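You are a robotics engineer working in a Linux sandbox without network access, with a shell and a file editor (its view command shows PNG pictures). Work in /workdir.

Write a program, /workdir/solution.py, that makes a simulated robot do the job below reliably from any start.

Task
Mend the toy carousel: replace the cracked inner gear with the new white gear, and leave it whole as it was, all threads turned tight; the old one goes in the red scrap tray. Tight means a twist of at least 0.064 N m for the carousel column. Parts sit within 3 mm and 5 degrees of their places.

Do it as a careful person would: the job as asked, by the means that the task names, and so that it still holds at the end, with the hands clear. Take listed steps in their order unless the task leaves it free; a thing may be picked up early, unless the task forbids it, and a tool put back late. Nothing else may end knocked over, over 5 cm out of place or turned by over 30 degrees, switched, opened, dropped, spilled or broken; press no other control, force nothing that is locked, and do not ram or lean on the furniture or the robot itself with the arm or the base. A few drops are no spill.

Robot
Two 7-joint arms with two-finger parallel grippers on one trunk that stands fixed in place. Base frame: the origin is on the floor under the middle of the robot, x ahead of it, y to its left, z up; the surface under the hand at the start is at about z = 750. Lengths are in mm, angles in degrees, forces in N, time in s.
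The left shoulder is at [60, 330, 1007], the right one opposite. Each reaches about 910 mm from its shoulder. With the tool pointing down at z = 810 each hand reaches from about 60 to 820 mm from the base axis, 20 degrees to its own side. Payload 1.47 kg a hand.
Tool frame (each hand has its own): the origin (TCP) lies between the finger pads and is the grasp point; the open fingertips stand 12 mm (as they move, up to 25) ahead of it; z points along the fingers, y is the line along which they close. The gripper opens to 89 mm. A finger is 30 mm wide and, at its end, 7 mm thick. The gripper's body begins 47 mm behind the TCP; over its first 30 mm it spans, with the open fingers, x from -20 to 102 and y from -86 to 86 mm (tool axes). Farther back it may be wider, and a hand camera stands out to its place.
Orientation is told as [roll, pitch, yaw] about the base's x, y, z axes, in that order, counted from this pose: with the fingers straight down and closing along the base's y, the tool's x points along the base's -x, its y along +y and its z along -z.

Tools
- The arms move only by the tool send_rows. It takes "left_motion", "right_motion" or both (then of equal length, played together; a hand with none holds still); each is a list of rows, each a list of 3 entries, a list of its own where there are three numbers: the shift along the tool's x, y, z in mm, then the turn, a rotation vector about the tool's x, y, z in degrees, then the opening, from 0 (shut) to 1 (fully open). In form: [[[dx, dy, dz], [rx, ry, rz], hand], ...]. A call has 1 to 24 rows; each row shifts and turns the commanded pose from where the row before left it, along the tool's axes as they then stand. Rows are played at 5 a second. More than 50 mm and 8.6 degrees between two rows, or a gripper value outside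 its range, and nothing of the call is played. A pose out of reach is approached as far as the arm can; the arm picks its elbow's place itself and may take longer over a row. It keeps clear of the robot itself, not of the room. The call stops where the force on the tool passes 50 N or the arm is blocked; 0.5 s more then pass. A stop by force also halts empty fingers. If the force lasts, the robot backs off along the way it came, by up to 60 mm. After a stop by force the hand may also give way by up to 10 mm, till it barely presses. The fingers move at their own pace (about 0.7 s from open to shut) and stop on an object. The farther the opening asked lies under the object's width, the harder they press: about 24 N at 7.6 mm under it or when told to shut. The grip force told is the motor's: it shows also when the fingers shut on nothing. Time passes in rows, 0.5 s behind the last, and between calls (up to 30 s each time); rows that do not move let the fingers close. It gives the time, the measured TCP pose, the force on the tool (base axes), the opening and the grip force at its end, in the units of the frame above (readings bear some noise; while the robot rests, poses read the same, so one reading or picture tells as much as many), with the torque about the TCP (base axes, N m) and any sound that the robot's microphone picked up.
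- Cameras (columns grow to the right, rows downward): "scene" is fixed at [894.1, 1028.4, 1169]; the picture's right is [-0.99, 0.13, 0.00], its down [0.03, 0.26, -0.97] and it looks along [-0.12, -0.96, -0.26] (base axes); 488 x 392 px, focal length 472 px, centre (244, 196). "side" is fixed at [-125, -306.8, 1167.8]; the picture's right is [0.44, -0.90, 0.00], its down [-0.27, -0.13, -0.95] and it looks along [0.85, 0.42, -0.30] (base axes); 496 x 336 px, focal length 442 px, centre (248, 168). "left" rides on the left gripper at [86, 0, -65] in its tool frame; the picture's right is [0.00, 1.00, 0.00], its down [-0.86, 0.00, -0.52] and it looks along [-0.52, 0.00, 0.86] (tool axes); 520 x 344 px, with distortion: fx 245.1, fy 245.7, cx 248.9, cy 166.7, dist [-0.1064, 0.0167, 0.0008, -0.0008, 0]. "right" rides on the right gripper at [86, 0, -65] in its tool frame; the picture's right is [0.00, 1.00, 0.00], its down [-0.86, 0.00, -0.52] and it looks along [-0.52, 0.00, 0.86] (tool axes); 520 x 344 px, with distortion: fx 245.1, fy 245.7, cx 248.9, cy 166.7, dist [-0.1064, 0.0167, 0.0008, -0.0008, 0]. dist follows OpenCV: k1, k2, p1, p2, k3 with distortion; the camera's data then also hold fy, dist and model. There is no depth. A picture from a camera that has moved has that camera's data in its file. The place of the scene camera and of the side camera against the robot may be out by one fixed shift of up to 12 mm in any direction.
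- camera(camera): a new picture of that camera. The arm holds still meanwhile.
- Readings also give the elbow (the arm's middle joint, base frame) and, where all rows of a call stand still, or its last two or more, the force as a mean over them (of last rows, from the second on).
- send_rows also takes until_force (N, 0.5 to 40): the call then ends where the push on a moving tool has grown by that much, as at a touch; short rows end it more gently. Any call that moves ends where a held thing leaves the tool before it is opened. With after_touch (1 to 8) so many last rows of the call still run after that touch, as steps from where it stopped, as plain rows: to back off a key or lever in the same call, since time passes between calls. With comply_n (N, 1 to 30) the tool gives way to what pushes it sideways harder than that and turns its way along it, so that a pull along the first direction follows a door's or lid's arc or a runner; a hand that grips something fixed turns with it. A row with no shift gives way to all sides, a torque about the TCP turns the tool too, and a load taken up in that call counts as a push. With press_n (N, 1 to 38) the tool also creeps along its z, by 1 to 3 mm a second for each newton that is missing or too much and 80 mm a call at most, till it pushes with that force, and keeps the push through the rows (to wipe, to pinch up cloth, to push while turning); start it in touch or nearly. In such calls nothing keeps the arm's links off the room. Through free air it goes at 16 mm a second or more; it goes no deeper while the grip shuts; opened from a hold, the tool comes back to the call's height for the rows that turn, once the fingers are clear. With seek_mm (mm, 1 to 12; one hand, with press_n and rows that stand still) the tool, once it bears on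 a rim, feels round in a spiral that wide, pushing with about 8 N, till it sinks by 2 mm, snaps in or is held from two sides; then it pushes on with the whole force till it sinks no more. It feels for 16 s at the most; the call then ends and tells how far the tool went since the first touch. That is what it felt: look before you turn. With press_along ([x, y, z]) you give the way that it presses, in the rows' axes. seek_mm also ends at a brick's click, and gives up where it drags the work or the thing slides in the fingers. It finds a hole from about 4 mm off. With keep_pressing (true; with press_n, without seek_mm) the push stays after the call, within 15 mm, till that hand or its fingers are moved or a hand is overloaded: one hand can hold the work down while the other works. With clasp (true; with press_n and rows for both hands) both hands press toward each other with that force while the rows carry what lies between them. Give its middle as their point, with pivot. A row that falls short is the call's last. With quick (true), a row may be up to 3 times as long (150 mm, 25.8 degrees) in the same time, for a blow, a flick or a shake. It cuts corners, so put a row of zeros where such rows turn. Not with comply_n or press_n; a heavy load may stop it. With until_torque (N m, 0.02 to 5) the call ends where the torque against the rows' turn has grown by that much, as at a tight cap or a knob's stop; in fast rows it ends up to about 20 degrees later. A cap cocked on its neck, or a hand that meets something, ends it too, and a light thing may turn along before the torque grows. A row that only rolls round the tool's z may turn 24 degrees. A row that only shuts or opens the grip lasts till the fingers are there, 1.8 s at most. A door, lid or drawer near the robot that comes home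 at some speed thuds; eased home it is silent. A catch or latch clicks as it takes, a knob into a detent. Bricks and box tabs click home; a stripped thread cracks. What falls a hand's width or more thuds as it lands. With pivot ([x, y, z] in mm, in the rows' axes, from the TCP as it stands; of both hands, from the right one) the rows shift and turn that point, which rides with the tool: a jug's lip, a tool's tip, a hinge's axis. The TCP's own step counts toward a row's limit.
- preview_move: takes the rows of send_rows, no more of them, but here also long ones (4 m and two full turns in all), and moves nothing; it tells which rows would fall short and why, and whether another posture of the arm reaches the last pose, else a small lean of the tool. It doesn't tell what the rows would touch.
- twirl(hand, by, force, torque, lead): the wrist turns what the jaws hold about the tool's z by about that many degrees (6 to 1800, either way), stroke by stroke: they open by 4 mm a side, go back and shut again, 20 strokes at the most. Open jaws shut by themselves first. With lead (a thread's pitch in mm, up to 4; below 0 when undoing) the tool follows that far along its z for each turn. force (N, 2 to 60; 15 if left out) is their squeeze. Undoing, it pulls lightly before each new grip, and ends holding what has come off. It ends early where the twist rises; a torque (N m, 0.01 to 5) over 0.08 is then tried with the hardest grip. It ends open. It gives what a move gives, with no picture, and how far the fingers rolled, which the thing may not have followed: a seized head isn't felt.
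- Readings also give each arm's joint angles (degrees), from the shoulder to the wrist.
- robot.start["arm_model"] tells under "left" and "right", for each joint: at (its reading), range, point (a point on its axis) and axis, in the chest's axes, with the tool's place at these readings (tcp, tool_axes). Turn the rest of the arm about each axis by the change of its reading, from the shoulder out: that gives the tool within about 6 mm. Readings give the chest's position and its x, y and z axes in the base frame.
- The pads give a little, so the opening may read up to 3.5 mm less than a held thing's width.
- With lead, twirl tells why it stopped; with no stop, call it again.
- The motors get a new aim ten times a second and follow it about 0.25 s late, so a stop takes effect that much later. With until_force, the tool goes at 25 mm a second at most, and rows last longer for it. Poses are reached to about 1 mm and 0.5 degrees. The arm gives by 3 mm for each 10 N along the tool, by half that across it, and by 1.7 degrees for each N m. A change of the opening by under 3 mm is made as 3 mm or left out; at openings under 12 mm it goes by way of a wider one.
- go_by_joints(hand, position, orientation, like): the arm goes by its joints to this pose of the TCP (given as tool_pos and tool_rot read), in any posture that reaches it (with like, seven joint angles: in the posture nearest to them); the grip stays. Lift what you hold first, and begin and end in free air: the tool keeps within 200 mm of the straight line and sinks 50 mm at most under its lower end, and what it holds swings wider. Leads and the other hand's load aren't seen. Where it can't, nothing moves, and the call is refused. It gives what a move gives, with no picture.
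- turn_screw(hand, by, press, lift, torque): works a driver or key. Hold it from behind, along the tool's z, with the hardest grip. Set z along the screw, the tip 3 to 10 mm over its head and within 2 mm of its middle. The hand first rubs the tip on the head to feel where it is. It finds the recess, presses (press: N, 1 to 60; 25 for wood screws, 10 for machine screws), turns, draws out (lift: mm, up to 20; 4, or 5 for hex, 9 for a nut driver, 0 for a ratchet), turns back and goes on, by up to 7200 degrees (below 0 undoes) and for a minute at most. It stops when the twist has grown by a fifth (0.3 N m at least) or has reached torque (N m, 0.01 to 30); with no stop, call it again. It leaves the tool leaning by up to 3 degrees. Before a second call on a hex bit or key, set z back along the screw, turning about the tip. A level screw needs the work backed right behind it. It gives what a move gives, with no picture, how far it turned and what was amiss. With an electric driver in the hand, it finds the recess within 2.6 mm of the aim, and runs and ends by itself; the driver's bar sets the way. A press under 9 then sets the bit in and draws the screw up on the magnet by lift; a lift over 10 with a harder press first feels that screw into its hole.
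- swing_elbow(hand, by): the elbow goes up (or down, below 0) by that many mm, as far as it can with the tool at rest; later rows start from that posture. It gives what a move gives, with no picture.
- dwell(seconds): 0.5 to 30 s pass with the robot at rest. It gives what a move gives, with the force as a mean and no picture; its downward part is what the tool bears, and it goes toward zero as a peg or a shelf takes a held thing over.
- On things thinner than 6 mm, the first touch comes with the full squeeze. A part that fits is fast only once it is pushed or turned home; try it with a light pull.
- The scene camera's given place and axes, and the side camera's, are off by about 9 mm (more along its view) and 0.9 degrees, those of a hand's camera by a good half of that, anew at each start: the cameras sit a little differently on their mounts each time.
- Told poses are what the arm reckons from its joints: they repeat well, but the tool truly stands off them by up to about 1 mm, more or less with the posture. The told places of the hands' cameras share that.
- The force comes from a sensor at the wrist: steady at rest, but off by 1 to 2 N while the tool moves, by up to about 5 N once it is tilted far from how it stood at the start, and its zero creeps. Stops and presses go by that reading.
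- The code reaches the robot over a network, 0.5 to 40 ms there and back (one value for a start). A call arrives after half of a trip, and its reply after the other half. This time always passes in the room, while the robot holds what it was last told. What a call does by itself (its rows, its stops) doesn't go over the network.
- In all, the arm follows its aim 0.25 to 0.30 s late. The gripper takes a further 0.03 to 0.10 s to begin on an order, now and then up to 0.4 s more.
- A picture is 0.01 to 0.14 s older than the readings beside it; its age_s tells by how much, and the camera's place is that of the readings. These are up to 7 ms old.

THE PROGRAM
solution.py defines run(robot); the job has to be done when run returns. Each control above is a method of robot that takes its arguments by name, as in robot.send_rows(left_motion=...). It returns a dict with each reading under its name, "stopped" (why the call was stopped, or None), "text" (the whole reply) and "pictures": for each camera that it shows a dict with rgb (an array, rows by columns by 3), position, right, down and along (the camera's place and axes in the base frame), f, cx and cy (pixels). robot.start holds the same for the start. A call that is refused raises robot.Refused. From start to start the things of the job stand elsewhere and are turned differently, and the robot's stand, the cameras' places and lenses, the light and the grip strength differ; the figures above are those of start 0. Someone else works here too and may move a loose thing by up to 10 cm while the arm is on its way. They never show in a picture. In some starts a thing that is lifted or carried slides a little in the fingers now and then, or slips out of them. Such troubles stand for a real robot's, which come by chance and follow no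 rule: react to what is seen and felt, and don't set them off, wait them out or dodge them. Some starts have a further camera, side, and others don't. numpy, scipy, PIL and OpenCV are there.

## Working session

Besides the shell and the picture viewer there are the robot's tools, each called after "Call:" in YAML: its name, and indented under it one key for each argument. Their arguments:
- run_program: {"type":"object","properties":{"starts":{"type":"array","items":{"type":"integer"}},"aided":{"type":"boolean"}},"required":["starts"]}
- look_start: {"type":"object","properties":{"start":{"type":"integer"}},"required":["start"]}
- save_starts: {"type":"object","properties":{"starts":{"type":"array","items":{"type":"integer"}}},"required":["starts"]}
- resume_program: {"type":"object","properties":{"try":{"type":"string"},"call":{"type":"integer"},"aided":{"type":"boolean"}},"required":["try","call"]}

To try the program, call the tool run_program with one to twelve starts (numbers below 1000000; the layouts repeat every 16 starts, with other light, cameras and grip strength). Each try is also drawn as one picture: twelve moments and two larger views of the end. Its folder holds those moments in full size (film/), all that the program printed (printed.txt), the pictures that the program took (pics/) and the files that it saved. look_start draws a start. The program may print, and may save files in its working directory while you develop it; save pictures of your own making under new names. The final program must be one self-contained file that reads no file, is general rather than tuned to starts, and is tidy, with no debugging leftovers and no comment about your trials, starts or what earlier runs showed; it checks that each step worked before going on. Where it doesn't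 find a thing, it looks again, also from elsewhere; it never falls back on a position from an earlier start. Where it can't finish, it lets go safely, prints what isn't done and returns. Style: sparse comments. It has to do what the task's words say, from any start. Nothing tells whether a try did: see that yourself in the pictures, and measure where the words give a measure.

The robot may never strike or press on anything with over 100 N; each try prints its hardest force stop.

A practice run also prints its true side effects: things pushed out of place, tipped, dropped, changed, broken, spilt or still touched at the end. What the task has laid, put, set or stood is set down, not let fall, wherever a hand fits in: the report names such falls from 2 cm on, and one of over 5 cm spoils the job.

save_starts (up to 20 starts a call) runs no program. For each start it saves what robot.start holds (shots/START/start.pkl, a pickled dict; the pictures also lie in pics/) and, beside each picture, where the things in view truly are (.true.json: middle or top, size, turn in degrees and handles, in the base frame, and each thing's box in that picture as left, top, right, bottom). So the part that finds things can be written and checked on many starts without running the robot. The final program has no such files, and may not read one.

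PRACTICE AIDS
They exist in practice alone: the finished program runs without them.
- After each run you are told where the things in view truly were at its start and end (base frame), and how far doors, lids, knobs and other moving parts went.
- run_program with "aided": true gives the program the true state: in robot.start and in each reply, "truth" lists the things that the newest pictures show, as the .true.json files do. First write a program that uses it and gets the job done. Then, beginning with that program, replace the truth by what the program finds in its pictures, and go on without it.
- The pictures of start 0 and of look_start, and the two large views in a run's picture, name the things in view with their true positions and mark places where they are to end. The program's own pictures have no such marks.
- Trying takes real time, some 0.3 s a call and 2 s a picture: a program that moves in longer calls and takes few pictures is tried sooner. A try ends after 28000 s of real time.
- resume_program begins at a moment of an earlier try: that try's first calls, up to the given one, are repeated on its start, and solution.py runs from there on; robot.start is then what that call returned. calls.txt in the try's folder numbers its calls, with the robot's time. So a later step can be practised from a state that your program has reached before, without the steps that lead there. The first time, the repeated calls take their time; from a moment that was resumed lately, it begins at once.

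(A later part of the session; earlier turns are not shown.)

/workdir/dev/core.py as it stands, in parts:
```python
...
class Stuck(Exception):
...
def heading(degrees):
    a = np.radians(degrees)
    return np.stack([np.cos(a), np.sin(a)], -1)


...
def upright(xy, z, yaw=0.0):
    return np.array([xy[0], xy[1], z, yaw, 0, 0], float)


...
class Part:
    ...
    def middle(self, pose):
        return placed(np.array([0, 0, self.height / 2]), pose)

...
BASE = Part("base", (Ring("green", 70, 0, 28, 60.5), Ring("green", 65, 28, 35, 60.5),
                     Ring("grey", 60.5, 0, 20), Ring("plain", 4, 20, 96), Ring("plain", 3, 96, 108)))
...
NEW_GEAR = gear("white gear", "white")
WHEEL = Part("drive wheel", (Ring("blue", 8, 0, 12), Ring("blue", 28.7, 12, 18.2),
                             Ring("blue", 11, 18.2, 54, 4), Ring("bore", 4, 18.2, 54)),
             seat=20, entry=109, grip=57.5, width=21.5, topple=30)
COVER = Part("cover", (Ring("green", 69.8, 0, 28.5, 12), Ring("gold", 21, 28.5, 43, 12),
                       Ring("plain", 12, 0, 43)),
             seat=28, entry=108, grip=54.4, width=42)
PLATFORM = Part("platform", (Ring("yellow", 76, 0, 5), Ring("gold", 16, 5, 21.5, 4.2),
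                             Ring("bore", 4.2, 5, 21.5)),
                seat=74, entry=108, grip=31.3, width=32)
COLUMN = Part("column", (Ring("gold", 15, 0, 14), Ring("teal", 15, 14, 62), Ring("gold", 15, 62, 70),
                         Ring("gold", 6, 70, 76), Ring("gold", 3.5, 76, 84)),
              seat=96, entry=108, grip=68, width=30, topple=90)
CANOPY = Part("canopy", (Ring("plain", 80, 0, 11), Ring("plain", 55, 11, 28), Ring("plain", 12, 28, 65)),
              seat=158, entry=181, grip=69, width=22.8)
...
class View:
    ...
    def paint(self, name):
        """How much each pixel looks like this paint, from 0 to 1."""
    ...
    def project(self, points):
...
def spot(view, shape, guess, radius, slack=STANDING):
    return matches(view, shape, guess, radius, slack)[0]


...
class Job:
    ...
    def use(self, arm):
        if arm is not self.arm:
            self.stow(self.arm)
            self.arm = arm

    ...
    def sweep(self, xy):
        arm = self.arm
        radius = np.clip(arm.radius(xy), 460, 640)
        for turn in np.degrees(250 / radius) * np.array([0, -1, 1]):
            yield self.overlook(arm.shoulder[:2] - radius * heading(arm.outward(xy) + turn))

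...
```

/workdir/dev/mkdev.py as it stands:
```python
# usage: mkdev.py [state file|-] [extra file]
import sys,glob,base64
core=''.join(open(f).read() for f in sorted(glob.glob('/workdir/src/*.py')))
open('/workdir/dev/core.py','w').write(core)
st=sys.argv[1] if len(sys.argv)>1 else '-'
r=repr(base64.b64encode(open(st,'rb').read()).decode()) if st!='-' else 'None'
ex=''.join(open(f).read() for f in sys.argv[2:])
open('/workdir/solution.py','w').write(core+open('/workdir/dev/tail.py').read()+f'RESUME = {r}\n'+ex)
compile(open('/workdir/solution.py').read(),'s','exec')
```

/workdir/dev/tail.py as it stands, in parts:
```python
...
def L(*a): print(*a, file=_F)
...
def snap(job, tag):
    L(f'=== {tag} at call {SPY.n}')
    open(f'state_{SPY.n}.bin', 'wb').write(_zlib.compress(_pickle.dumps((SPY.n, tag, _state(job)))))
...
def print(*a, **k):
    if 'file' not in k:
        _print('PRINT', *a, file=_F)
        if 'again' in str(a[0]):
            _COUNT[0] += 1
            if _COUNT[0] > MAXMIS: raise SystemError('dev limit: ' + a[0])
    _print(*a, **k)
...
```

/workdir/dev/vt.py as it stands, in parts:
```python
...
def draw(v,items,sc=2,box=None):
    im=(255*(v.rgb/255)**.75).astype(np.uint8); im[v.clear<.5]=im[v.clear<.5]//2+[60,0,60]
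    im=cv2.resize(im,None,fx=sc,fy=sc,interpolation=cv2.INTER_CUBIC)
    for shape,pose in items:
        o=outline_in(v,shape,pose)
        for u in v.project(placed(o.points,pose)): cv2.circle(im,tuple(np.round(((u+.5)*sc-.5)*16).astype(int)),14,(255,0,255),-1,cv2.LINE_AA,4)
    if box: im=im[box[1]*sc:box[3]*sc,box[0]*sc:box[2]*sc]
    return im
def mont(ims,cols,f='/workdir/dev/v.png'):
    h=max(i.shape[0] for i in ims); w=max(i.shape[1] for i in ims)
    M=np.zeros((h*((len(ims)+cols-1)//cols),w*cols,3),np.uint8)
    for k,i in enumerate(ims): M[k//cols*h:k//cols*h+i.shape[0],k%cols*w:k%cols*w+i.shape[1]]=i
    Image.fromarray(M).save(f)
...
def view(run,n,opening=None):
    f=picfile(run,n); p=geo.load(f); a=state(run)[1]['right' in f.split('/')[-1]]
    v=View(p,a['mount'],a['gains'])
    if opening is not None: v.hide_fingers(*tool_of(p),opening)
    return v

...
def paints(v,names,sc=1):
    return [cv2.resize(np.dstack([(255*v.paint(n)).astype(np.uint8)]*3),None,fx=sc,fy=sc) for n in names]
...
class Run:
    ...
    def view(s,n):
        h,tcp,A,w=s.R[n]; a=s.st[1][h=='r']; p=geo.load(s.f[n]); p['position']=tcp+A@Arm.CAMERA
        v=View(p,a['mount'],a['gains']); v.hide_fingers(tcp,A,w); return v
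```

```bash
cd /workdir; grep -n "=== \|PRINT" runs/041_start115/log.txt | tail -8; awk '/=== fit column/{f=1} f' runs/041_start115/log.txt | cut -c1-220 | head -120; grep -n -A22 "=== remove column" runs/041_start115/log.txt | tail -1;  grep "see column" runs/041_start115/log.txt | tail -8
```

```text
389:=== fit white gear at call 251
470:=== fit drive wheel at call 303
517:=== fit cover at call 333
558:=== fit platform at call 358
603:=== fit column at call 387
627:PRINT the column slipped out of the fingers; trying again
890:PRINT Stopped: the column was not found.
891:PRINT Not done: fit the column; fit the canopy
=== fit column at call 387
> fetch column
> grasp column
> hover column
#388 t489 l1  p[664.5 93.8 921.5] r[-0.3 0.3 161.8] F[-0.2 0.3 0.0] T[-0.040 -0.050 0.000] w49.9 f0.1  
#389 t491 l7  p[757.4 357.8 919.4] r[0.0 0.0 162.3] F[-0.1 0.2 0.1] T[-0.050 -0.020 -0.010] w49.9 f0.0  
#390 t492 l3  p[759.4 356.5 869.8] r[-0.1 0.2 162.3] F[-0.5 0.1 0.7] T[-0.030 -0.090 -0.010] w49.9 f0.0  
#391 t493 l1  p[759.5 357.6 868.6] r[-0.1 0.1 162.3] F[-0.4 0.2 0.1] T[-0.050 -0.070 -0.010] w49.9 f0.1  
#392 pic left
     spot gold r24 [759.6 357.4 750.4 90.7 0.0 0.0] score 0.64 0.1s
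   see column True [759.6 357.4 750.4 90.7] moved 0.6 ERR [-0.4 -0.6] true [760.0, 358.0, 792.0] yaw -56.0 tilt 0
#393 t494 l1  p[759.6 357.5 868.7] r[-0.1 0.1 162.3] F[-0.3 0.2 0.0] T[-0.040 -0.060 0.000] w49.9 f0.1  
#394 t497 l11 until_force=4 p[759.7 357.5 817.6] r[-0.1 0.1 162.3] F[-0.1 0.5 0.3] T[-0.070 -0.030 0.000] w49.9 f0.1  
#395 t498 l1  p[759.7 357.7 817.8] r[-0.1 0.1 162.3] F[-0.1 0.6 0.3] T[-0.090 -0.030 0.010] w49.9 f0.2  
#396 pic left
     spot gold r8 [759.4 357.3 750.4 90.7 0.0 0.0] score 0.62 0.1s
   see column True [759.4 357.3 750.4 90.7] moved 0.2 ERR [-0.6 -0.7] true [760.0, 358.0, 792.0] yaw -56.0 tilt 0
#397 t499 l1  p[759.7 357.7 817.8] r[-0.1 0.1 162.3] F[-0.1 0.6 0.2] T[-0.090 -0.030 0.000] w49.9 f0.1  
#398 t500 l1  p[758.4 357.1 817.8] r[0.5 -0.3 162.3] F[-0.3 0.3 0.0] T[-0.050 -0.060 0.010] w49.9 f0.1  
#399 t500 l1  p[760.2 357.2 818.7] r[-0.1 0.1 161.8] F[-0.2 0.6 0.3] T[-0.120 -0.050 -0.010] w49.9 f0.1  
#400 t501 l1  p[760.2 357.2 817.9] r[-0.1 0.1 161.8] F[0.0 0.3 0.1] T[-0.080 -0.050 -0.010] w29.5 f27.8  
#401 t502 l3  p[760.5 357.9 844.2] r[-0.3 0.2 161.9] F[-0.1 0.8 3.3] T[0.040 -0.020 -0.010] w28.1 f4.8  
> line_up column
#402 t503 l4  p[758.2 357.2 852.4] r[-0.1 0.0 162.4] F[-0.3 0.2 -0.1] T[-0.030 -0.050 0.010] w18.0 f0.1 STOP the held thing left the tool; the commanded pose is now the measured one 
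PRINT the column slipped out of the fingers; trying again
> back_off
#403 t504 l1  p[758.2 357.2 852.8] r[-0.1 0.0 162.4] F[-0.2 0.2 0.0] T[-0.040 -0.040 0.000] w36.0 f0.0  
#404 t505 l1  p[758.3 357.4 878.0] r[-0.1 0.1 162.4] F[-0.2 -0.1 0.2] T[0.000 -0.050 -0.020] w36.0 f0.1  
#405 t506 l1  p[758.0 357.0 903.0] r[-0.1 0.1 162.3] F[0.0 0.3 -0.1] T[-0.060 -0.010 -0.010] w36.0 f0.0  
> recover column
> search column
#406 t508 l7  p[646.5 352.3 1149.7] r[-0.2 0.1 162.3] F[-0.1 0.2 0.2] T[-0.050 -0.020 0.010] w36.0 f0.0  
#407 t510 l5  p[659.5 353.6 1150.1] r[0.1 31.0 -177.8] F[0.3 0.0 0.1] T[-0.020 0.010 0.020] w36.0 f0.0  
#408 t510 l1  p[659.6 354.1 1149.7] r[0.1 31.0 -177.8] F[-0.2 0.1 0.0] T[-0.020 -0.040 -0.010] w36.0 f0.1  
#409 pic left
     matches [641 249 751] 0.47 [640 291 751] 0.28 [633 284 751] 0.23 [831 483 751] 0.12 [622 251 751] 0.00 [759 350 751] -0.30
     matches [593 256 766] 0.26 [577 287 766] 0.19 [838 252 766] 0.09 [564 227 766] 0.02 [676 332 766] 0.02 [718 348 766] -0.04
     matches [602 252 766] 0.29 [602 252 766] 0.29 [805 458 766] 0.10 [805 458 766] 0.10 [881 383 766] 0.09 [727 336 766] -0.12
     matches [603 173 766] 0.17 [748 168 766] 0.11 [827 157 766] 0.06 [843 213 766] 0.06 [603 236 766] 0.00 [738 324 766] -0.08
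     matches [632 223 766] 0.36 [634 226 766] 0.19 [763 353 766] 0.13 [862 405 766] -0.01 [861 268 766] -0.01 [751 317 766] -0.01
     matches [635 211 766] 0.22 [651 228 766] 0.16 [825 146 766] 0.15 [759 273 766] 0.06 [884 169 766] 0.05 [777 314 766] -0.08
     matches [638 229 766] 0.24 [622 175 766] 0.18 [679 253 766] 0.15 [849 496 766] 0.15 [916 172 766] 0.13 [794 342 766] 0.06
     matches [662 238 766] 0.29 [853 329 766] 0.12 [683 256 766] 0.09 [856 429 766] 0.08 [895 284 766] 0.06 [797 348 766] 0.05
     matches [660 246 766] 0.30 [702 290 766] 0.19 [648 224 766] 0.18 [888 479 766] 0.15 [856 338 766] 0.08 [797 353 766] -0.01
     matches [659 247 766] 0.24 [676 286 766] 0.14 [662 309 766] 0.10 [798 367 766] 0.02 [921 247 766] 0.01 [921 247 766] 0.01
     matches [647 300 766] 0.36 [658 310 766] 0.27 [637 240 766] 0.21 [856 323 766] 0.17 [913 272 766] 0.13 [788 382 766] -0.05
     matches [645 303 766] 0.12 [690 266 766] 0.08 [790 345 766] 0.08 [815 239 766] 0.05 [791 352 766] 0.00 [766 401 766] -0.02
     matches [690 273 766] 0.25 [761 366 766] 0.14 [767 259 766] 0.08 [823 329 766] 0.00 [823 329 766] 0.00 [749 402 766] -0.09
     matches [850 333 766] 0.20 [611 286 766] 0.19 [836 508 766] 0.14 [794 352 766] 0.09 [880 260 766] 0.06 [741 406 766] -0.14
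     matches [659 334 766] 0.22 [836 505 766] 0.14 [850 492 766] 0.05 [886 457 766] 0.02 [593 270 766] -0.04 [730 389 766] -0.11
     matches [594 282 766] 0.15 [602 279 766] 0.15 [860 265 766] 0.12 [861 207 766] 0.03 [699 300 766] -0.03 [720 378 766] -0.07
> inspect column
#410 t531 l7  p[641.1 249.2 881.3] r[0.1 0.1 172.0] F[-0.3 0.2 0.0] T[-0.050 -0.050 0.000] w36.0 f0.0  
#411 t532 l1  p[641.1 249.1 881.4] r[0.1 0.1 172.0] F[-0.1 0.1 0.0] T[-0.030 -0.020 0.000] w36.0 f0.2  
#412 pic left
     spot gold r24 [631.2 225.6 751.0 90.9 0.0 0.0] score 0.09 0.1s
     spot gold r24 [607.8 252.2 765.9 0.0 1.4 90.0] score 0.17 0.1s
     spot gold r24 [608.5 250.0 765.9 0.0 -23.5 86.9] score 0.15 0.1s
     spot gold r24 [595.2 230.8 765.9 0.0 -38.2 81.5] score 0.06 0.1s
     spot gold r24 [608.2 220.6 766.1 0.0 -60.6 66.6] score 0.04 0.1s
     spot gold r24 [627.9 192.5 766.0 0.0 -68.1 58.8] score 0.12 0.1s
     spot gold r24 [620.2 212.4 765.9 0.0 -79.4 42.3] score 0.17 0.1s
     spot gold r24 [614.7 190.6 766.0 0.0 -85.9 26.8] score 0.15 0.1s
     spot gold r24 [620.4 202.2 766.0 0.0 -89.9 4.0] score 0.10 0.1s
     spot gold r24 [643.7 217.7 766.0 0.0 -90.0 1.6] score 0.10 0.1s
     spot gold r24 [647.2 208.9 765.9 0.0 -87.5 -21.2] score 0.10 0.1s
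     spot gold r24 [672.0 223.9 766.0 0.0 -76.9 -46.8] score 0.10 0.1s
     spot gold r24 [681.4 197.3 766.0 0.0 -64.9 -62.3] score 0.06 0.1s
     spot gold r24 [676.6 230.2 765.9 0.0 -47.6 -76.4] score 0.09 0.1s
     spot gold r24 [676.5 230.7 766.0 0.0 -39.1 -81.1] score 0.09 0.1s
     spot gold r24 [676.4 239.4 765.9 0.0 -19.9 -87.8] score 0.12 0.1s
     spot gold r24 [677.9 253.1 765.9 0.0 1.9 -90.0] score 0.20 0.1s
     spot gold r24 [706.1 263.4 765.9 0.0 17.2 -88.3] score 0.05 0.1s
     spot gold r24 [676.8 255.9 766.0 0.0 39.0 -81.1] score 0.05 0.1s
     spot gold r24 [653.8 291.2 766.0 0.0 53.2 -72.6] score 0.12 0.1s
     spot gold r24 [673.5 263.2 766.1 0.0 63.9 -63.4] score 0.06 0.1s
     spot gold r24 [662.3 272.2 766.1 0.0 77.1 -46.4] score 0.07 0.1s
     spot gold r24 [665.3 283.2 766.1 0.0 85.2 -28.9] score 0.09 0.1s
     spot gold r24 [646.2 287.7 765.9 0.0 89.3 -11.5] score 0.14 0.1s
     spot gold r24 [651.4 268.4 766.0 0.0 89.5 9.1] score 0.10 0.1s
     spot gold r24 [631.6 287.9 766.0 0.0 88.0 19.0] score 0.06 0.1s
     spot gold r24 [639.6 291.2 766.0 0.0 76.5 47.4] score 0.13 0.1s
     spot gold r24 [630.1 279.7 765.8 0.0 66.6 60.6] score 0.07 0.1s
     spot gold r24 [618.7 267.3 766.2 0.0 51.6 73.7] score 0.10 0.1s
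     spot gold r24 [608.5 255.3 766.1 0.0 33.0 83.7] score 0.08 0.1s
     spot gold r24 [607.7 260.7 766.0 0.0 12.0 89.2] score 0.08 0.1s
     spot gold r24 [677.9 253.6 765.7 0.0 2.5 -90.0] score 0.21 0.1s
   see column False [677.9 253.1 765.9 0.0] moved 0.0 ERR [-84.1 -106.9] true [762.0, 360.0, 792.0] yaw -54.0 tilt 0
> inspect column
#413 t536 l1  p[617.8 269.1 880.4] r[0.2 0.1 173.7] F[-0.5 -0.1 -0.2] T[-0.010 -0.070 0.010] w36.0 f0.0  
#414 t536 l1  p[618.3 270.0 881.0] r[0.1 0.0 173.8] F[-0.1 0.2 0.0] T[-0.040 -0.040 0.000] w36.0 f0.1  
#415 pic left
     spot gold r24 [610.7 247.8 751.0 0.0 0.0 0.0] score 0.07 0.1s
     spot gold r24 [581.0 275.9 766.0 0.0 -2.5 90.0] score 0.05 0.1s
     spot gold r24 [580.6 257.9 765.9 0.0 -26.5 86.0] score 0.06 0.1s
     spot gold r24 [581.4 256.0 765.8 0.0 -35.9 82.5] score 0.09 0.1s
     spot gold r24 [587.8 241.8 766.0 0.0 -54.5 71.6] score 0.11 0.1s
     spot gold r24 [581.4 232.5 766.0 0.0 -66.1 61.1] score 0.06 0.1s
     spot gold r24 [611.1 217.1 766.0 0.0 -77.4 45.9] score 0.11 0.1s
     spot gold r24 [622.0 211.7 766.0 0.0 -83.8 32.8] score 0.08 0.1s
     spot gold r24 [633.7 218.0 766.0 0.0 -89.7 7.3] score 0.02 0.1s
     spot gold r24 [646.8 219.0 766.0 0.0 -89.5 -9.9] score 0.09 0.1s
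     spot gold r24 [650.2 218.0 765.9 0.0 -87.7 -20.2] score 0.11 0.1s
     spot gold r24 [657.1 215.0 766.2 0.0 -81.1 -39.1] score 0.06 0.1s
     spot gold r24 [649.0 236.9 766.0 0.0 -71.4 -54.8] score 0.07 0.1s
     spot gold r24 [649.2 232.3 766.0 0.0 -48.5 -75.8] score 0.07 0.1s
     spot gold r24 [649.9 241.2 765.8 0.0 -33.2 -83.7] score 0.06 0.1s
     spot gold r24 [679.9 248.7 766.0 0.0 -15.1 -88.7] score 0.08 0.1s
     spot gold r24 [649.7 281.8 765.9 0.0 -5.0 -89.9] score 0.08 0.1s
     spot gold r24 [649.0 286.8 766.1 0.0 14.0 -88.9] score 0.12 0.1s
     spot gold r24 [649.3 290.9 766.0 0.0 36.8 -82.1] score 0.06 0.1s
     spot gold r24 [644.6 285.1 766.1 0.0 55.5 -70.9] score 0.13 0.1s
     spot gold r24 [632.9 320.2 766.0 0.0 63.9 -63.3] score 0.10 0.1s
     spot gold r24 [645.5 290.6 766.0 0.0 77.1 -46.4] score 0.09 0.1s
     spot gold r24 [640.8 291.5 765.9 0.0 84.5 -30.9] score 0.09 0.1s
     spot gold r24 [640.6 290.8 765.9 0.0 89.5 -9.3] score 0.10 0.1s
     spot gold r24 [638.9 288.0 766.0 0.0 89.7 7.8] score 0.15 0.1s
     spot gold r24 [633.8 300.0 766.1 0.0 87.1 22.7] score 0.04 0.1s
     spot gold r24 [616.7 324.1 766.0 0.0 81.5 38.3] score 0.02 0.1s
     spot gold r24 [597.9 301.3 766.0 0.0 64.9 62.4] score 0.09 0.1s
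110-#67 pic left
   see column True [760.0 357.0 750.7 90.7] moved 0.6 ERR [0.0 -1.0] true [760.0, 358.0, 792.0] yaw -56.0 tilt 0
   see column True [759.6 357.4 750.4 90.7] moved 0.6 ERR [-0.4 -0.6] true [760.0, 358.0, 792.0] yaw -56.0 tilt 0
   see column True [759.4 357.3 750.4 90.7] moved 0.2 ERR [-0.6 -0.7] true [760.0, 358.0, 792.0] yaw -56.0 tilt 0
   see column False [677.9 253.1 765.9 0.0] moved 0.0 ERR [-84.1 -106.9] true [762.0, 360.0, 792.0] yaw -54.0 tilt 0
   see column False [638.9 288.0 766.0 0.0] moved 0.0 ERR [-123.1 -72.0] true [762.0, 360.0, 792.0] yaw -54.0 tilt 0
   see column False [603.3 241.7 766.0 0.0] moved 0.0 ERR [-158.7 -118.3] true [762.0, 360.0, 792.0] yaw -54.0 tilt 0
   see column False [536.4 99.0 765.7 0.0] moved 0.0 ERR [-225.6 -261.0] true [762.0, 360.0, 792.0] yaw -54.0 tilt 0
   see column False [850.7 147.9 766.1 0.0] moved 0.0 ERR [88.7 -212.1] true [762.0, 360.0, 792.0] yaw -54.0 tilt 0
```

View /workdir/runs/041_start115/film.png

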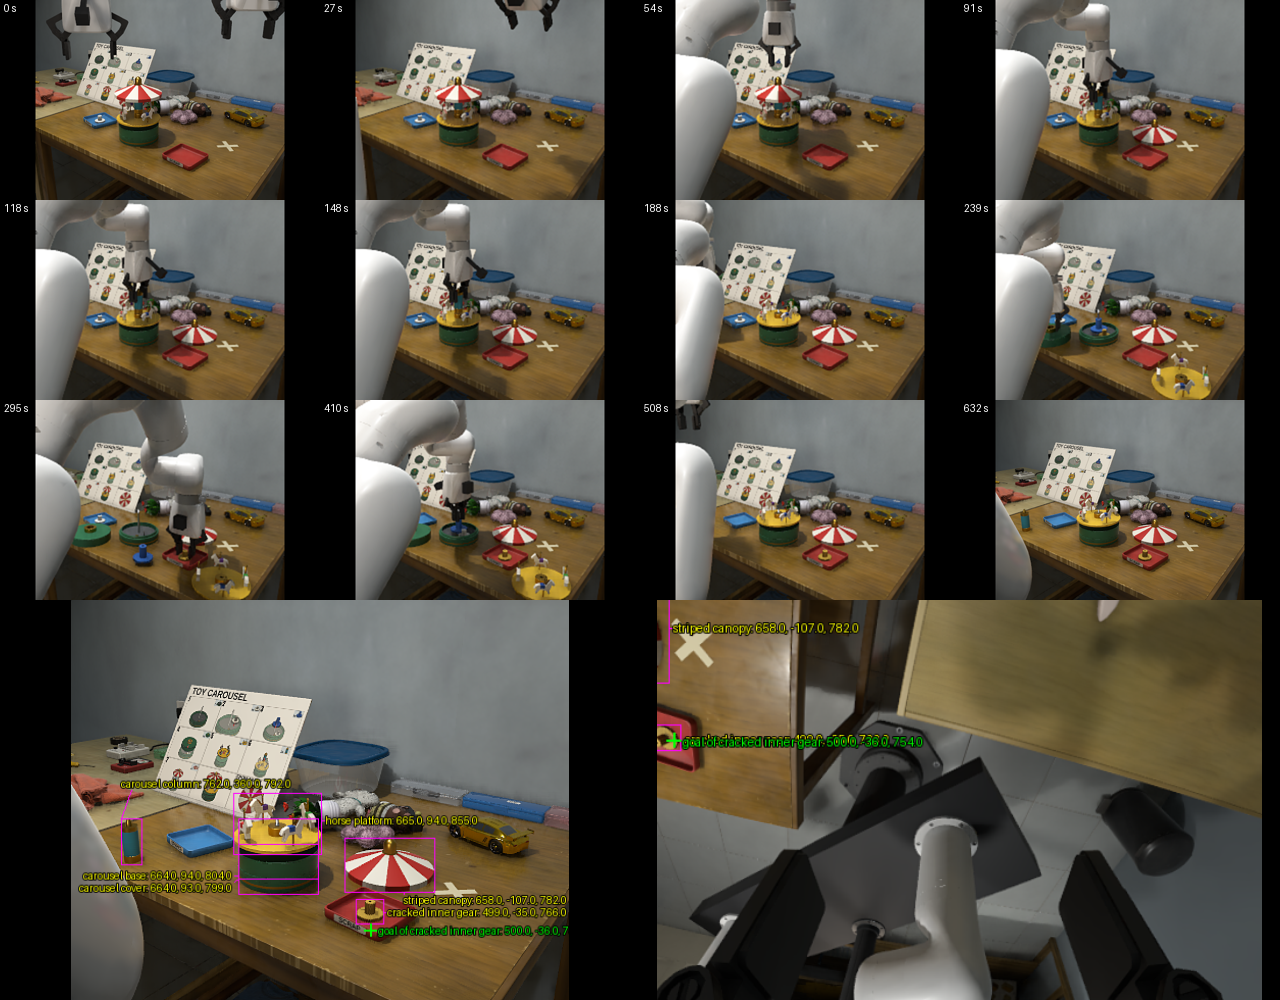

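```bash
cd /workdir; awk '/=== fit column/{f=1} f' runs/041_start115/log.txt | grep -v "spot gold r24" | cut -c1-200 | grep -A2 "pic left" | grep -B1 -A1 matches | head -20; ls runs/041_start115/pics | tail -24; cat dev/vt.py
```

```text
#409 pic left
     matches [641 249 751] 0.47 [640 291 751] 0.28 [633 284 751] 0.23 [831 483 751] 0.12 [622 251 751] 0.00 [759 350 751] -0.30
     matches [593 256 766] 0.26 [577 287 766] 0.19 [838 252 766] 0.09 [564 227 766] 0.02 [676 332 766] 0.02 [718 348 766] -0.04
--
--
#422 pic left
     matches [581 77 751] 0.42 [581 77 751] 0.42 [819 176 751] 0.33 [858 260 751] 0.24 [762 360 751] 0.07 [762 360 751] 0.06
     matches [764 387 766] 0.17 [445 109 766] 0.10 [1037 511 766] 0.07 [1039 547 766] 0.05 [970 23 766] -0.00 [721 330 766] -0.02
--
--
#435 pic left
     matches [897 36 751] 0.38 [772 561 751] 0.30 [872 30 751] 0.30 [782 514 751] 0.20 [763 359 751] -0.13 [596 316 751] -0.20
     matches [633 156 766] 0.08 [857 38 766] 0.04 [713 354 766] 0.04 [925 42 766] -0.07 [1028 517 766] -0.10 [1027 518 766] -0.13
416_left.json
416_left.png
430_left.json
430_left.png
435_left.json
435_left.png
439_left.json
439_left.png
453_left.json
453_left.png
456_left.json
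456_left.png
460_left.json
460_left.png
463_left.json
463_left.png
467_left.json
467_left.png
472_left.json
472_left.png
477_left.json
477_left.png
481_left.json
481_left.png
import sys; sys.path.insert(0,'/workdir/dev')
from core import *
import geo, glob, time
from PIL import Image
np.set_printoptions(precision=2,suppress=True,linewidth=170)
CAMR=np.array([[0,1,0],[-.857,0,-.515],[-.515,0,.857]]).T
def tool_of(p):
    A=np.array([p[k] for k in('right','down','along')]).T@np.linalg.inv(CAMR)
    return p['position']-A@[86,0,-65],A
def draw(v,items,sc=2,box=None):
    im=(255*(v.rgb/255)**.75).astype(np.uint8); im[v.clear<.5]=im[v.clear<.5]//2+[60,0,60]
    im=cv2.resize(im,None,fx=sc,fy=sc,interpolation=cv2.INTER_CUBIC)
    for shape,pose in items:
        o=outline_in(v,shape,pose)
        for u in v.project(placed(o.points,pose)): cv2.circle(im,tuple(np.round(((u+.5)*sc-.5)*16).astype(int)),14,(255,0,255),-1,cv2.LINE_AA,4)
    if box: im=im[box[1]*sc:box[3]*sc,box[0]*sc:box[2]*sc]
    return im
def mont(ims,cols,f='/workdir/dev/v.png'):
    h=max(i.shape[0] for i in ims); w=max(i.shape[1] for i in ims)
    M=np.zeros((h*((len(ims)+cols-1)//cols),w*cols,3),np.uint8)
    for k,i in enumerate(ims): M[k//cols*h:k//cols*h+i.shape[0],k%cols*w:k%cols*w+i.shape[1]]=i
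    Image.fromarray(M).save(f)
import pickle,zlib
def state(run,n=None):
    f=sorted(glob.glob(f'/workdir/runs/{run}/state_*.bin'),key=lambda f:int(f.split('_')[-1][:-4]))
    f=f[-1] if n is None else f'/workdir/runs/{run}/state_{n}.bin'
    return pickle.loads(zlib.decompress(open(f,'rb').read()))[2]
def view(run,n,opening=None):
    f=picfile(run,n); p=geo.load(f); a=state(run)[1]['right' in f.split('/')[-1]]
    v=View(p,a['mount'],a['gains'])
    if opening is not None: v.hide_fingers(*tool_of(p),opening)
    return v

import re
def picfile(run,n):
    ns=[int(m) for m in re.findall(r'^#(\d+) pic',open(f'/workdir/runs/{run}/log.txt').read(),re.M)]
    fs=sorted((f for f in glob.glob(f'/workdir/runs/{run}/pics/*.png') if '/000_' not in f),key=lambda f:int(f.split('/')[-1].split('_')[0]))
    return fs[len(fs)-len(ns)+ns.index(n)]
def paints(v,names,sc=1):
    return [cv2.resize(np.dstack([(255*v.paint(n)).astype(np.uint8)]*3),None,fx=sc,fy=sc) for n in names]
ALL={p.name:p for p in (BASE,OLD_GEAR,NEW_GEAR,WHEEL,COVER,PLATFORM,COLUMN,CANOPY,TRAY,DISH)}
def truths(run):
    W={}; w=88.7
    for l in open(f'/workdir/runs/{run}/log.txt'):
        m=re.match(r'#(\d+) .* w([\d.]+) f',l)
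        if m: w=float(m[2])
        m=re.match(r'#(\d+) pic',l)
        if m: W[int(m[1])]=w
    return [(t[0],t[1],W[t[0]],t[3]) for t in map(eval,open(f'/workdir/runs/{run}/truth.txt'))]
def tpose(t): return upright(t['centre'],t['foot_top_z'][0],t['yaw'])

def readings(run):
    R={}; last={}
    for l in open(f'/workdir/runs/{run}/log.txt'):
        m=re.match(r'#(\d+) t\d+ \D*?([lr])\d* .*p\[(.*?)\] r\[(.*?)\].* w([\d.]+) f',l)
        if m: last[m[2]]=(np.array(m[3].split(),float),tool_axes(*np.array(m[4].split(),float)),float(m[5]))
        m=re.match(r'#(\d+) pic (\w)',l)
        if m: R[int(m[1])]=(m[2],)+last[m[2]]
    return R
class Run:
    def __init__(s,run):
        s.run=run; s.R=readings(run); s.st=state(run)
        fs=sorted((f for f in glob.glob(f'/workdir/runs/{run}/pics/*.png') if '/000_' not in f),key=lambda f:int(f.split('/')[-1].split('_')[0]))
        s.f=dict(zip(s.R,fs[len(fs)-len(s.R):])); s.T={t[0]:(t[1],t[3]) for t in map(eval,open(f'/workdir/runs/{run}/truth.txt'))}
    def view(s,n):
        h,tcp,A,w=s.R[n]; a=s.st[1][h=='r']; p=geo.load(s.f[n]); p['position']=tcp+A@Arm.CAMERA
        v=View(p,a['mount'],a['gains']); v.hide_fingers(tcp,A,w); return v
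```

```bash
cd /workdir; cat > dev/t52.py <<'E'
from vt import *
R=Run('041_start115'); ims=[]
pose=upright((762,360),751)
for n in (409,422,435):
    v=R.view(n); u=v.project(COLUMN.middle(pose)).astype(int); box=(u[0]-40,u[1]-40,u[0]+40,u[1]+40)
    print(n,u,spot(v,COLUMN.shape,pose,8))
    v.paints['teal']=v.paint('pure teal'); print(spot(v,COLUMN.shape,pose,8))
    ims.append(draw(v,[],5,box)); ims.append(draw(v,[(COLUMN.shape,pose)],5,box))
mont(ims[::2]+ims[1::2],3)
E
cd dev; python t52.py
```

```text
409 [248 132] (array([754.51, 366.07, 751.  ,   0.  ,   0.  ,   0.  ]), np.float32(-0.16108584))
(array([757.14, 368.62, 751.  ,   0.  ,   0.  ,   0.  ]), np.float32(-0.28547078))
422 [113 160] (array([762.31, 360.26, 750.86,   0.  ,   0.  ,   0.  ]), np.float32(0.3334162))
(array([762.3 , 360.25, 750.87,   0.  ,   0.  ,   0.  ]), np.float32(0.06454621))
435 [383 157] (array([762.99, 358.67, 750.91,   0.  ,   0.  ,   0.  ]), np.float32(0.14803617))
(array([762.99, 358.7 , 750.9 ,   0.  ,   0.  ,   0.  ]), np.float32(-0.13061541))
```

View /workdir/dev/v.png

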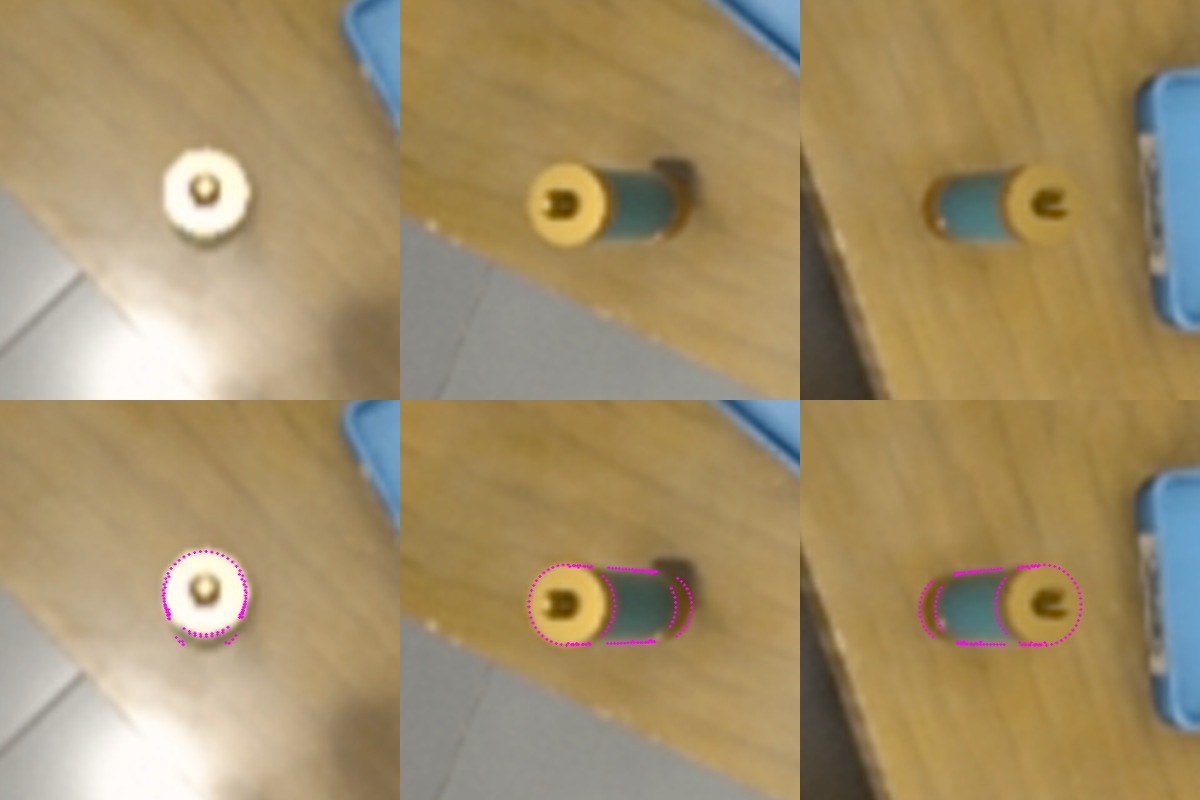

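```bash
cd /workdir; cat > dev/t52.py <<'E'
from vt import *
R=Run('041_start115'); ims=[]
pose=upright((762,360),751)
for n in (422,435):
    v=R.view(n); u=v.project(COLUMN.middle(pose)).astype(int)
    print(v.project(COLUMN.middle(pose)))
    sl=np.s_[u[1],u[0]-16:u[0]+17]
    print(v.hue[sl].round()); print(v.saturation[sl]); print(v.value[sl].round()); print(v.paint('pure teal')[sl]); print(v.paint('teal')[sl]); print(v.paint('gold')[sl])
print(R.st[1][0]['gains'])
E
cd dev; python t52.py; cat t12.py; ls ../runs | wc -l; grep -l "> search column" ../runs/*/log.txt; nproc
```

```text
[113.7  160.65]
[ 39.  40.  41.  42.  42.  41.  40.  40.  39.  39.  39.  41.  42.  42.  42.  41.  40.  39.  40.  53. 114. 152. 156. 154. 152. 151. 149. 145. 130.  86.  48.  37.  35.]
[0.62 0.63 0.62 0.63 0.62 0.63 0.75 0.86 0.85 0.87 0.87 0.77 0.67 0.65 0.65 0.63 0.65 0.71 0.63 0.35 0.18 0.26 0.28 0.28 0.27 0.27 0.26 0.24 0.2  0.23 0.41 0.62 0.74]
[137. 156. 179. 194. 194. 168. 114.  81.  73.  72.  84. 125. 179. 210. 220. 216. 185. 126.  86.  63.  58.  58.  58.  58.  58.  56.  55.  53.  50.  47.  50.  61.  67.]
[0. 0. 0. 0. 0. 0. 0. 0. 0. 0. 0. 0. 0. 0. 0. 0. 0. 0. 0. 0. 0. 0. 0. 0. 0. 0. 0. 0. 0. 0. 0. 0. 0.]
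[0. 0. 0. 0. 0. 0. 0. 0. 0. 0. 0. 0. 0. 0. 0. 0. 0. 0. 0. 0. 1. 1. 1. 1. 1. 1. 1. 1. 1. 1. 0. 0. 0.]
[1. 1. 1. 1. 1. 1. 1. 1. 1. 1. 1. 1. 1. 1. 1. 1. 1. 1. 1. 1. 0. 0. 0. 0. 0. 0. 0. 0. 0. 0. 1. 1. 1.]
[383.45 157.83]
[ 37.  36.  37.  44.  88. 163. 175. 178. 177. 177. 176. 178. 178. 172. 142.  55.  41.  39.  40.  41.  41.  41.  40.  39.  39.  39.  39.  39.  40.  41.  41.  41.  40.]
[0.7  0.78 0.71 0.47 0.2  0.26 0.33 0.35 0.36 0.36 0.37 0.37 0.36 0.32 0.19 0.31 0.6  0.68 0.67 0.67 0.67 0.67 0.76 0.86 0.88 0.84 0.81 0.77 0.69 0.66 0.66 0.66 0.63]
[111.  93.  83.  73.  65.  68.  71.  74.  76.  77.  79.  80.  81.  81.  80.  79.  99. 129. 154. 163. 161. 147. 111.  80.  72.  76.  83.  98. 122. 140. 146. 144. 141.]
[0.   0.   0.   0.   0.   0.   1.   1.   1.   1.   1.   1.   1.   0.77 0.   0.   0.   0.   0.   0.   0.   0.   0.   0.   0.   0.   0.   0.   0.   0.   0.   0.   0.  ]
[0. 0. 0. 0. 1. 1. 1. 1. 1. 1. 1. 1. 1. 1. 1. 0. 0. 0. 0. 0. 0. 0. 0. 0. 0. 0. 0. 0. 0. 0. 0. 0. 0.]
[1.   1.   1.   1.   0.   0.   0.   0.   0.   0.   0.   0.   0.   0.   0.   0.76 1.   1.   1.   1.   1.   1.   1.   1.   1.   1.   1.   1.   1.   1.   1.   1.   1.  ]
[0.98 1.   1.02]
from vt import *
import core
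def load(run,n=None):
    f=sorted(glob.glob(f'/workdir/runs/{run}/state_*.bin'),key=lambda f:int(f.split('_')[-1][:-4]))[0] if n is None else f'/workdir/runs/{run}/state_{n}.bin'
    st=pickle.loads(zlib.decompress(open(f,'rb').read()))[2]
    job=object.__new__(Job); job.arms=[object.__new__(Arm) for _ in range(2)]
    def conv(o):
        if isinstance(o, tuple) and o and isinstance(o[0], str):
            if o[0]=='PART': return ALL[o[1]]
            if o[0]=='ARM': return job.arms[o[1]=='right']
            if o[0]=='OBJ':
                x=object.__new__(getattr(core,o[1])); vars(x).update(conv(o[2])); return x
        if isinstance(o,dict): return {conv(k):conv(v) for k,v in o.items()}
        if isinstance(o,list): return [conv(v) for v in o]
        return o
    vars(job).update(conv(st[0]))
    for a,d in zip(job.arms,st[1]): vars(a).update(d)
    return job
if __name__=='__main__':
  for d in sys.argv[1:]:
    run=d.split('/')[-1]; j=load(run)
    j.map.room=ndimage.distance_transform_edt(np.pad(j.map.room>0,1))[1:-1,1:-1]*4.0
    j.plan={}; j.choose_spot(CANOPY)
    out=[]
    for p,xy in j.plan.items():
        cells,room,gaps,cost=j.free_cells(p); k=norm(cells-xy).argmin()
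        size=lambda q: ELBOW_ROOM.get(q,q.radius)
        left=min([gaps[k]]+[norm(xy-x2)-size(q) for q,x2 in j.plan.items() if q is not p])-size(p)
        out.append(f'{p.name[:4]}({xy[0]:.0f},{xy[1]:.0f}) g{left:.0f} r{room[k]-p.radius:.0f}')
    print(run,int(run.split('start')[1])%16,*out)
169
../runs/016_start1/log.txt
../runs/023_start49/log.txt
../runs/024_start49/log.txt
../runs/025_start49/log.txt
../runs/026_start49/log.txt
../runs/034_start23/log.txt
../runs/034_start25/log.txt
../runs/041_start115/log.txt
2
```

```bash
cd /workdir; grep -h "> search" runs/0[34]*/log.txt | sort | uniq -c; cat > dev/x_sweep.py <<'E'

_insist3 = Job.insist
def _insist4(self, step, part):
    if part is NEW_GEAR:
        rnd = np.random.default_rng(int(self.pose[BASE][0] * 100))
        self.use(self.main)
        snap(self, 'sweeps')
        for p in (COLUMN, WHEEL, NEW_GEAR, COVER, PLATFORM, CANOPY):
            last = self.pose[p][:2] + rnd.uniform(0, 100) * heading(rnd.uniform(0, 360))
            L('SWEEP', p.name, '|', *last, '|', SPY.n)
            list(self.sweep(last))
        raise Stuck('data taken')
    return _insist3(self, step, part)
Job.insist = _insist4
E
python dev/mkdev.py - dev/x_sweep.py
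```

```text
      8 > search canopy
      3 > search column
      3 > search cover
      1 > search cracked gear
      4 > search drive wheel
      2 > search platform
      3 > search white gear
```

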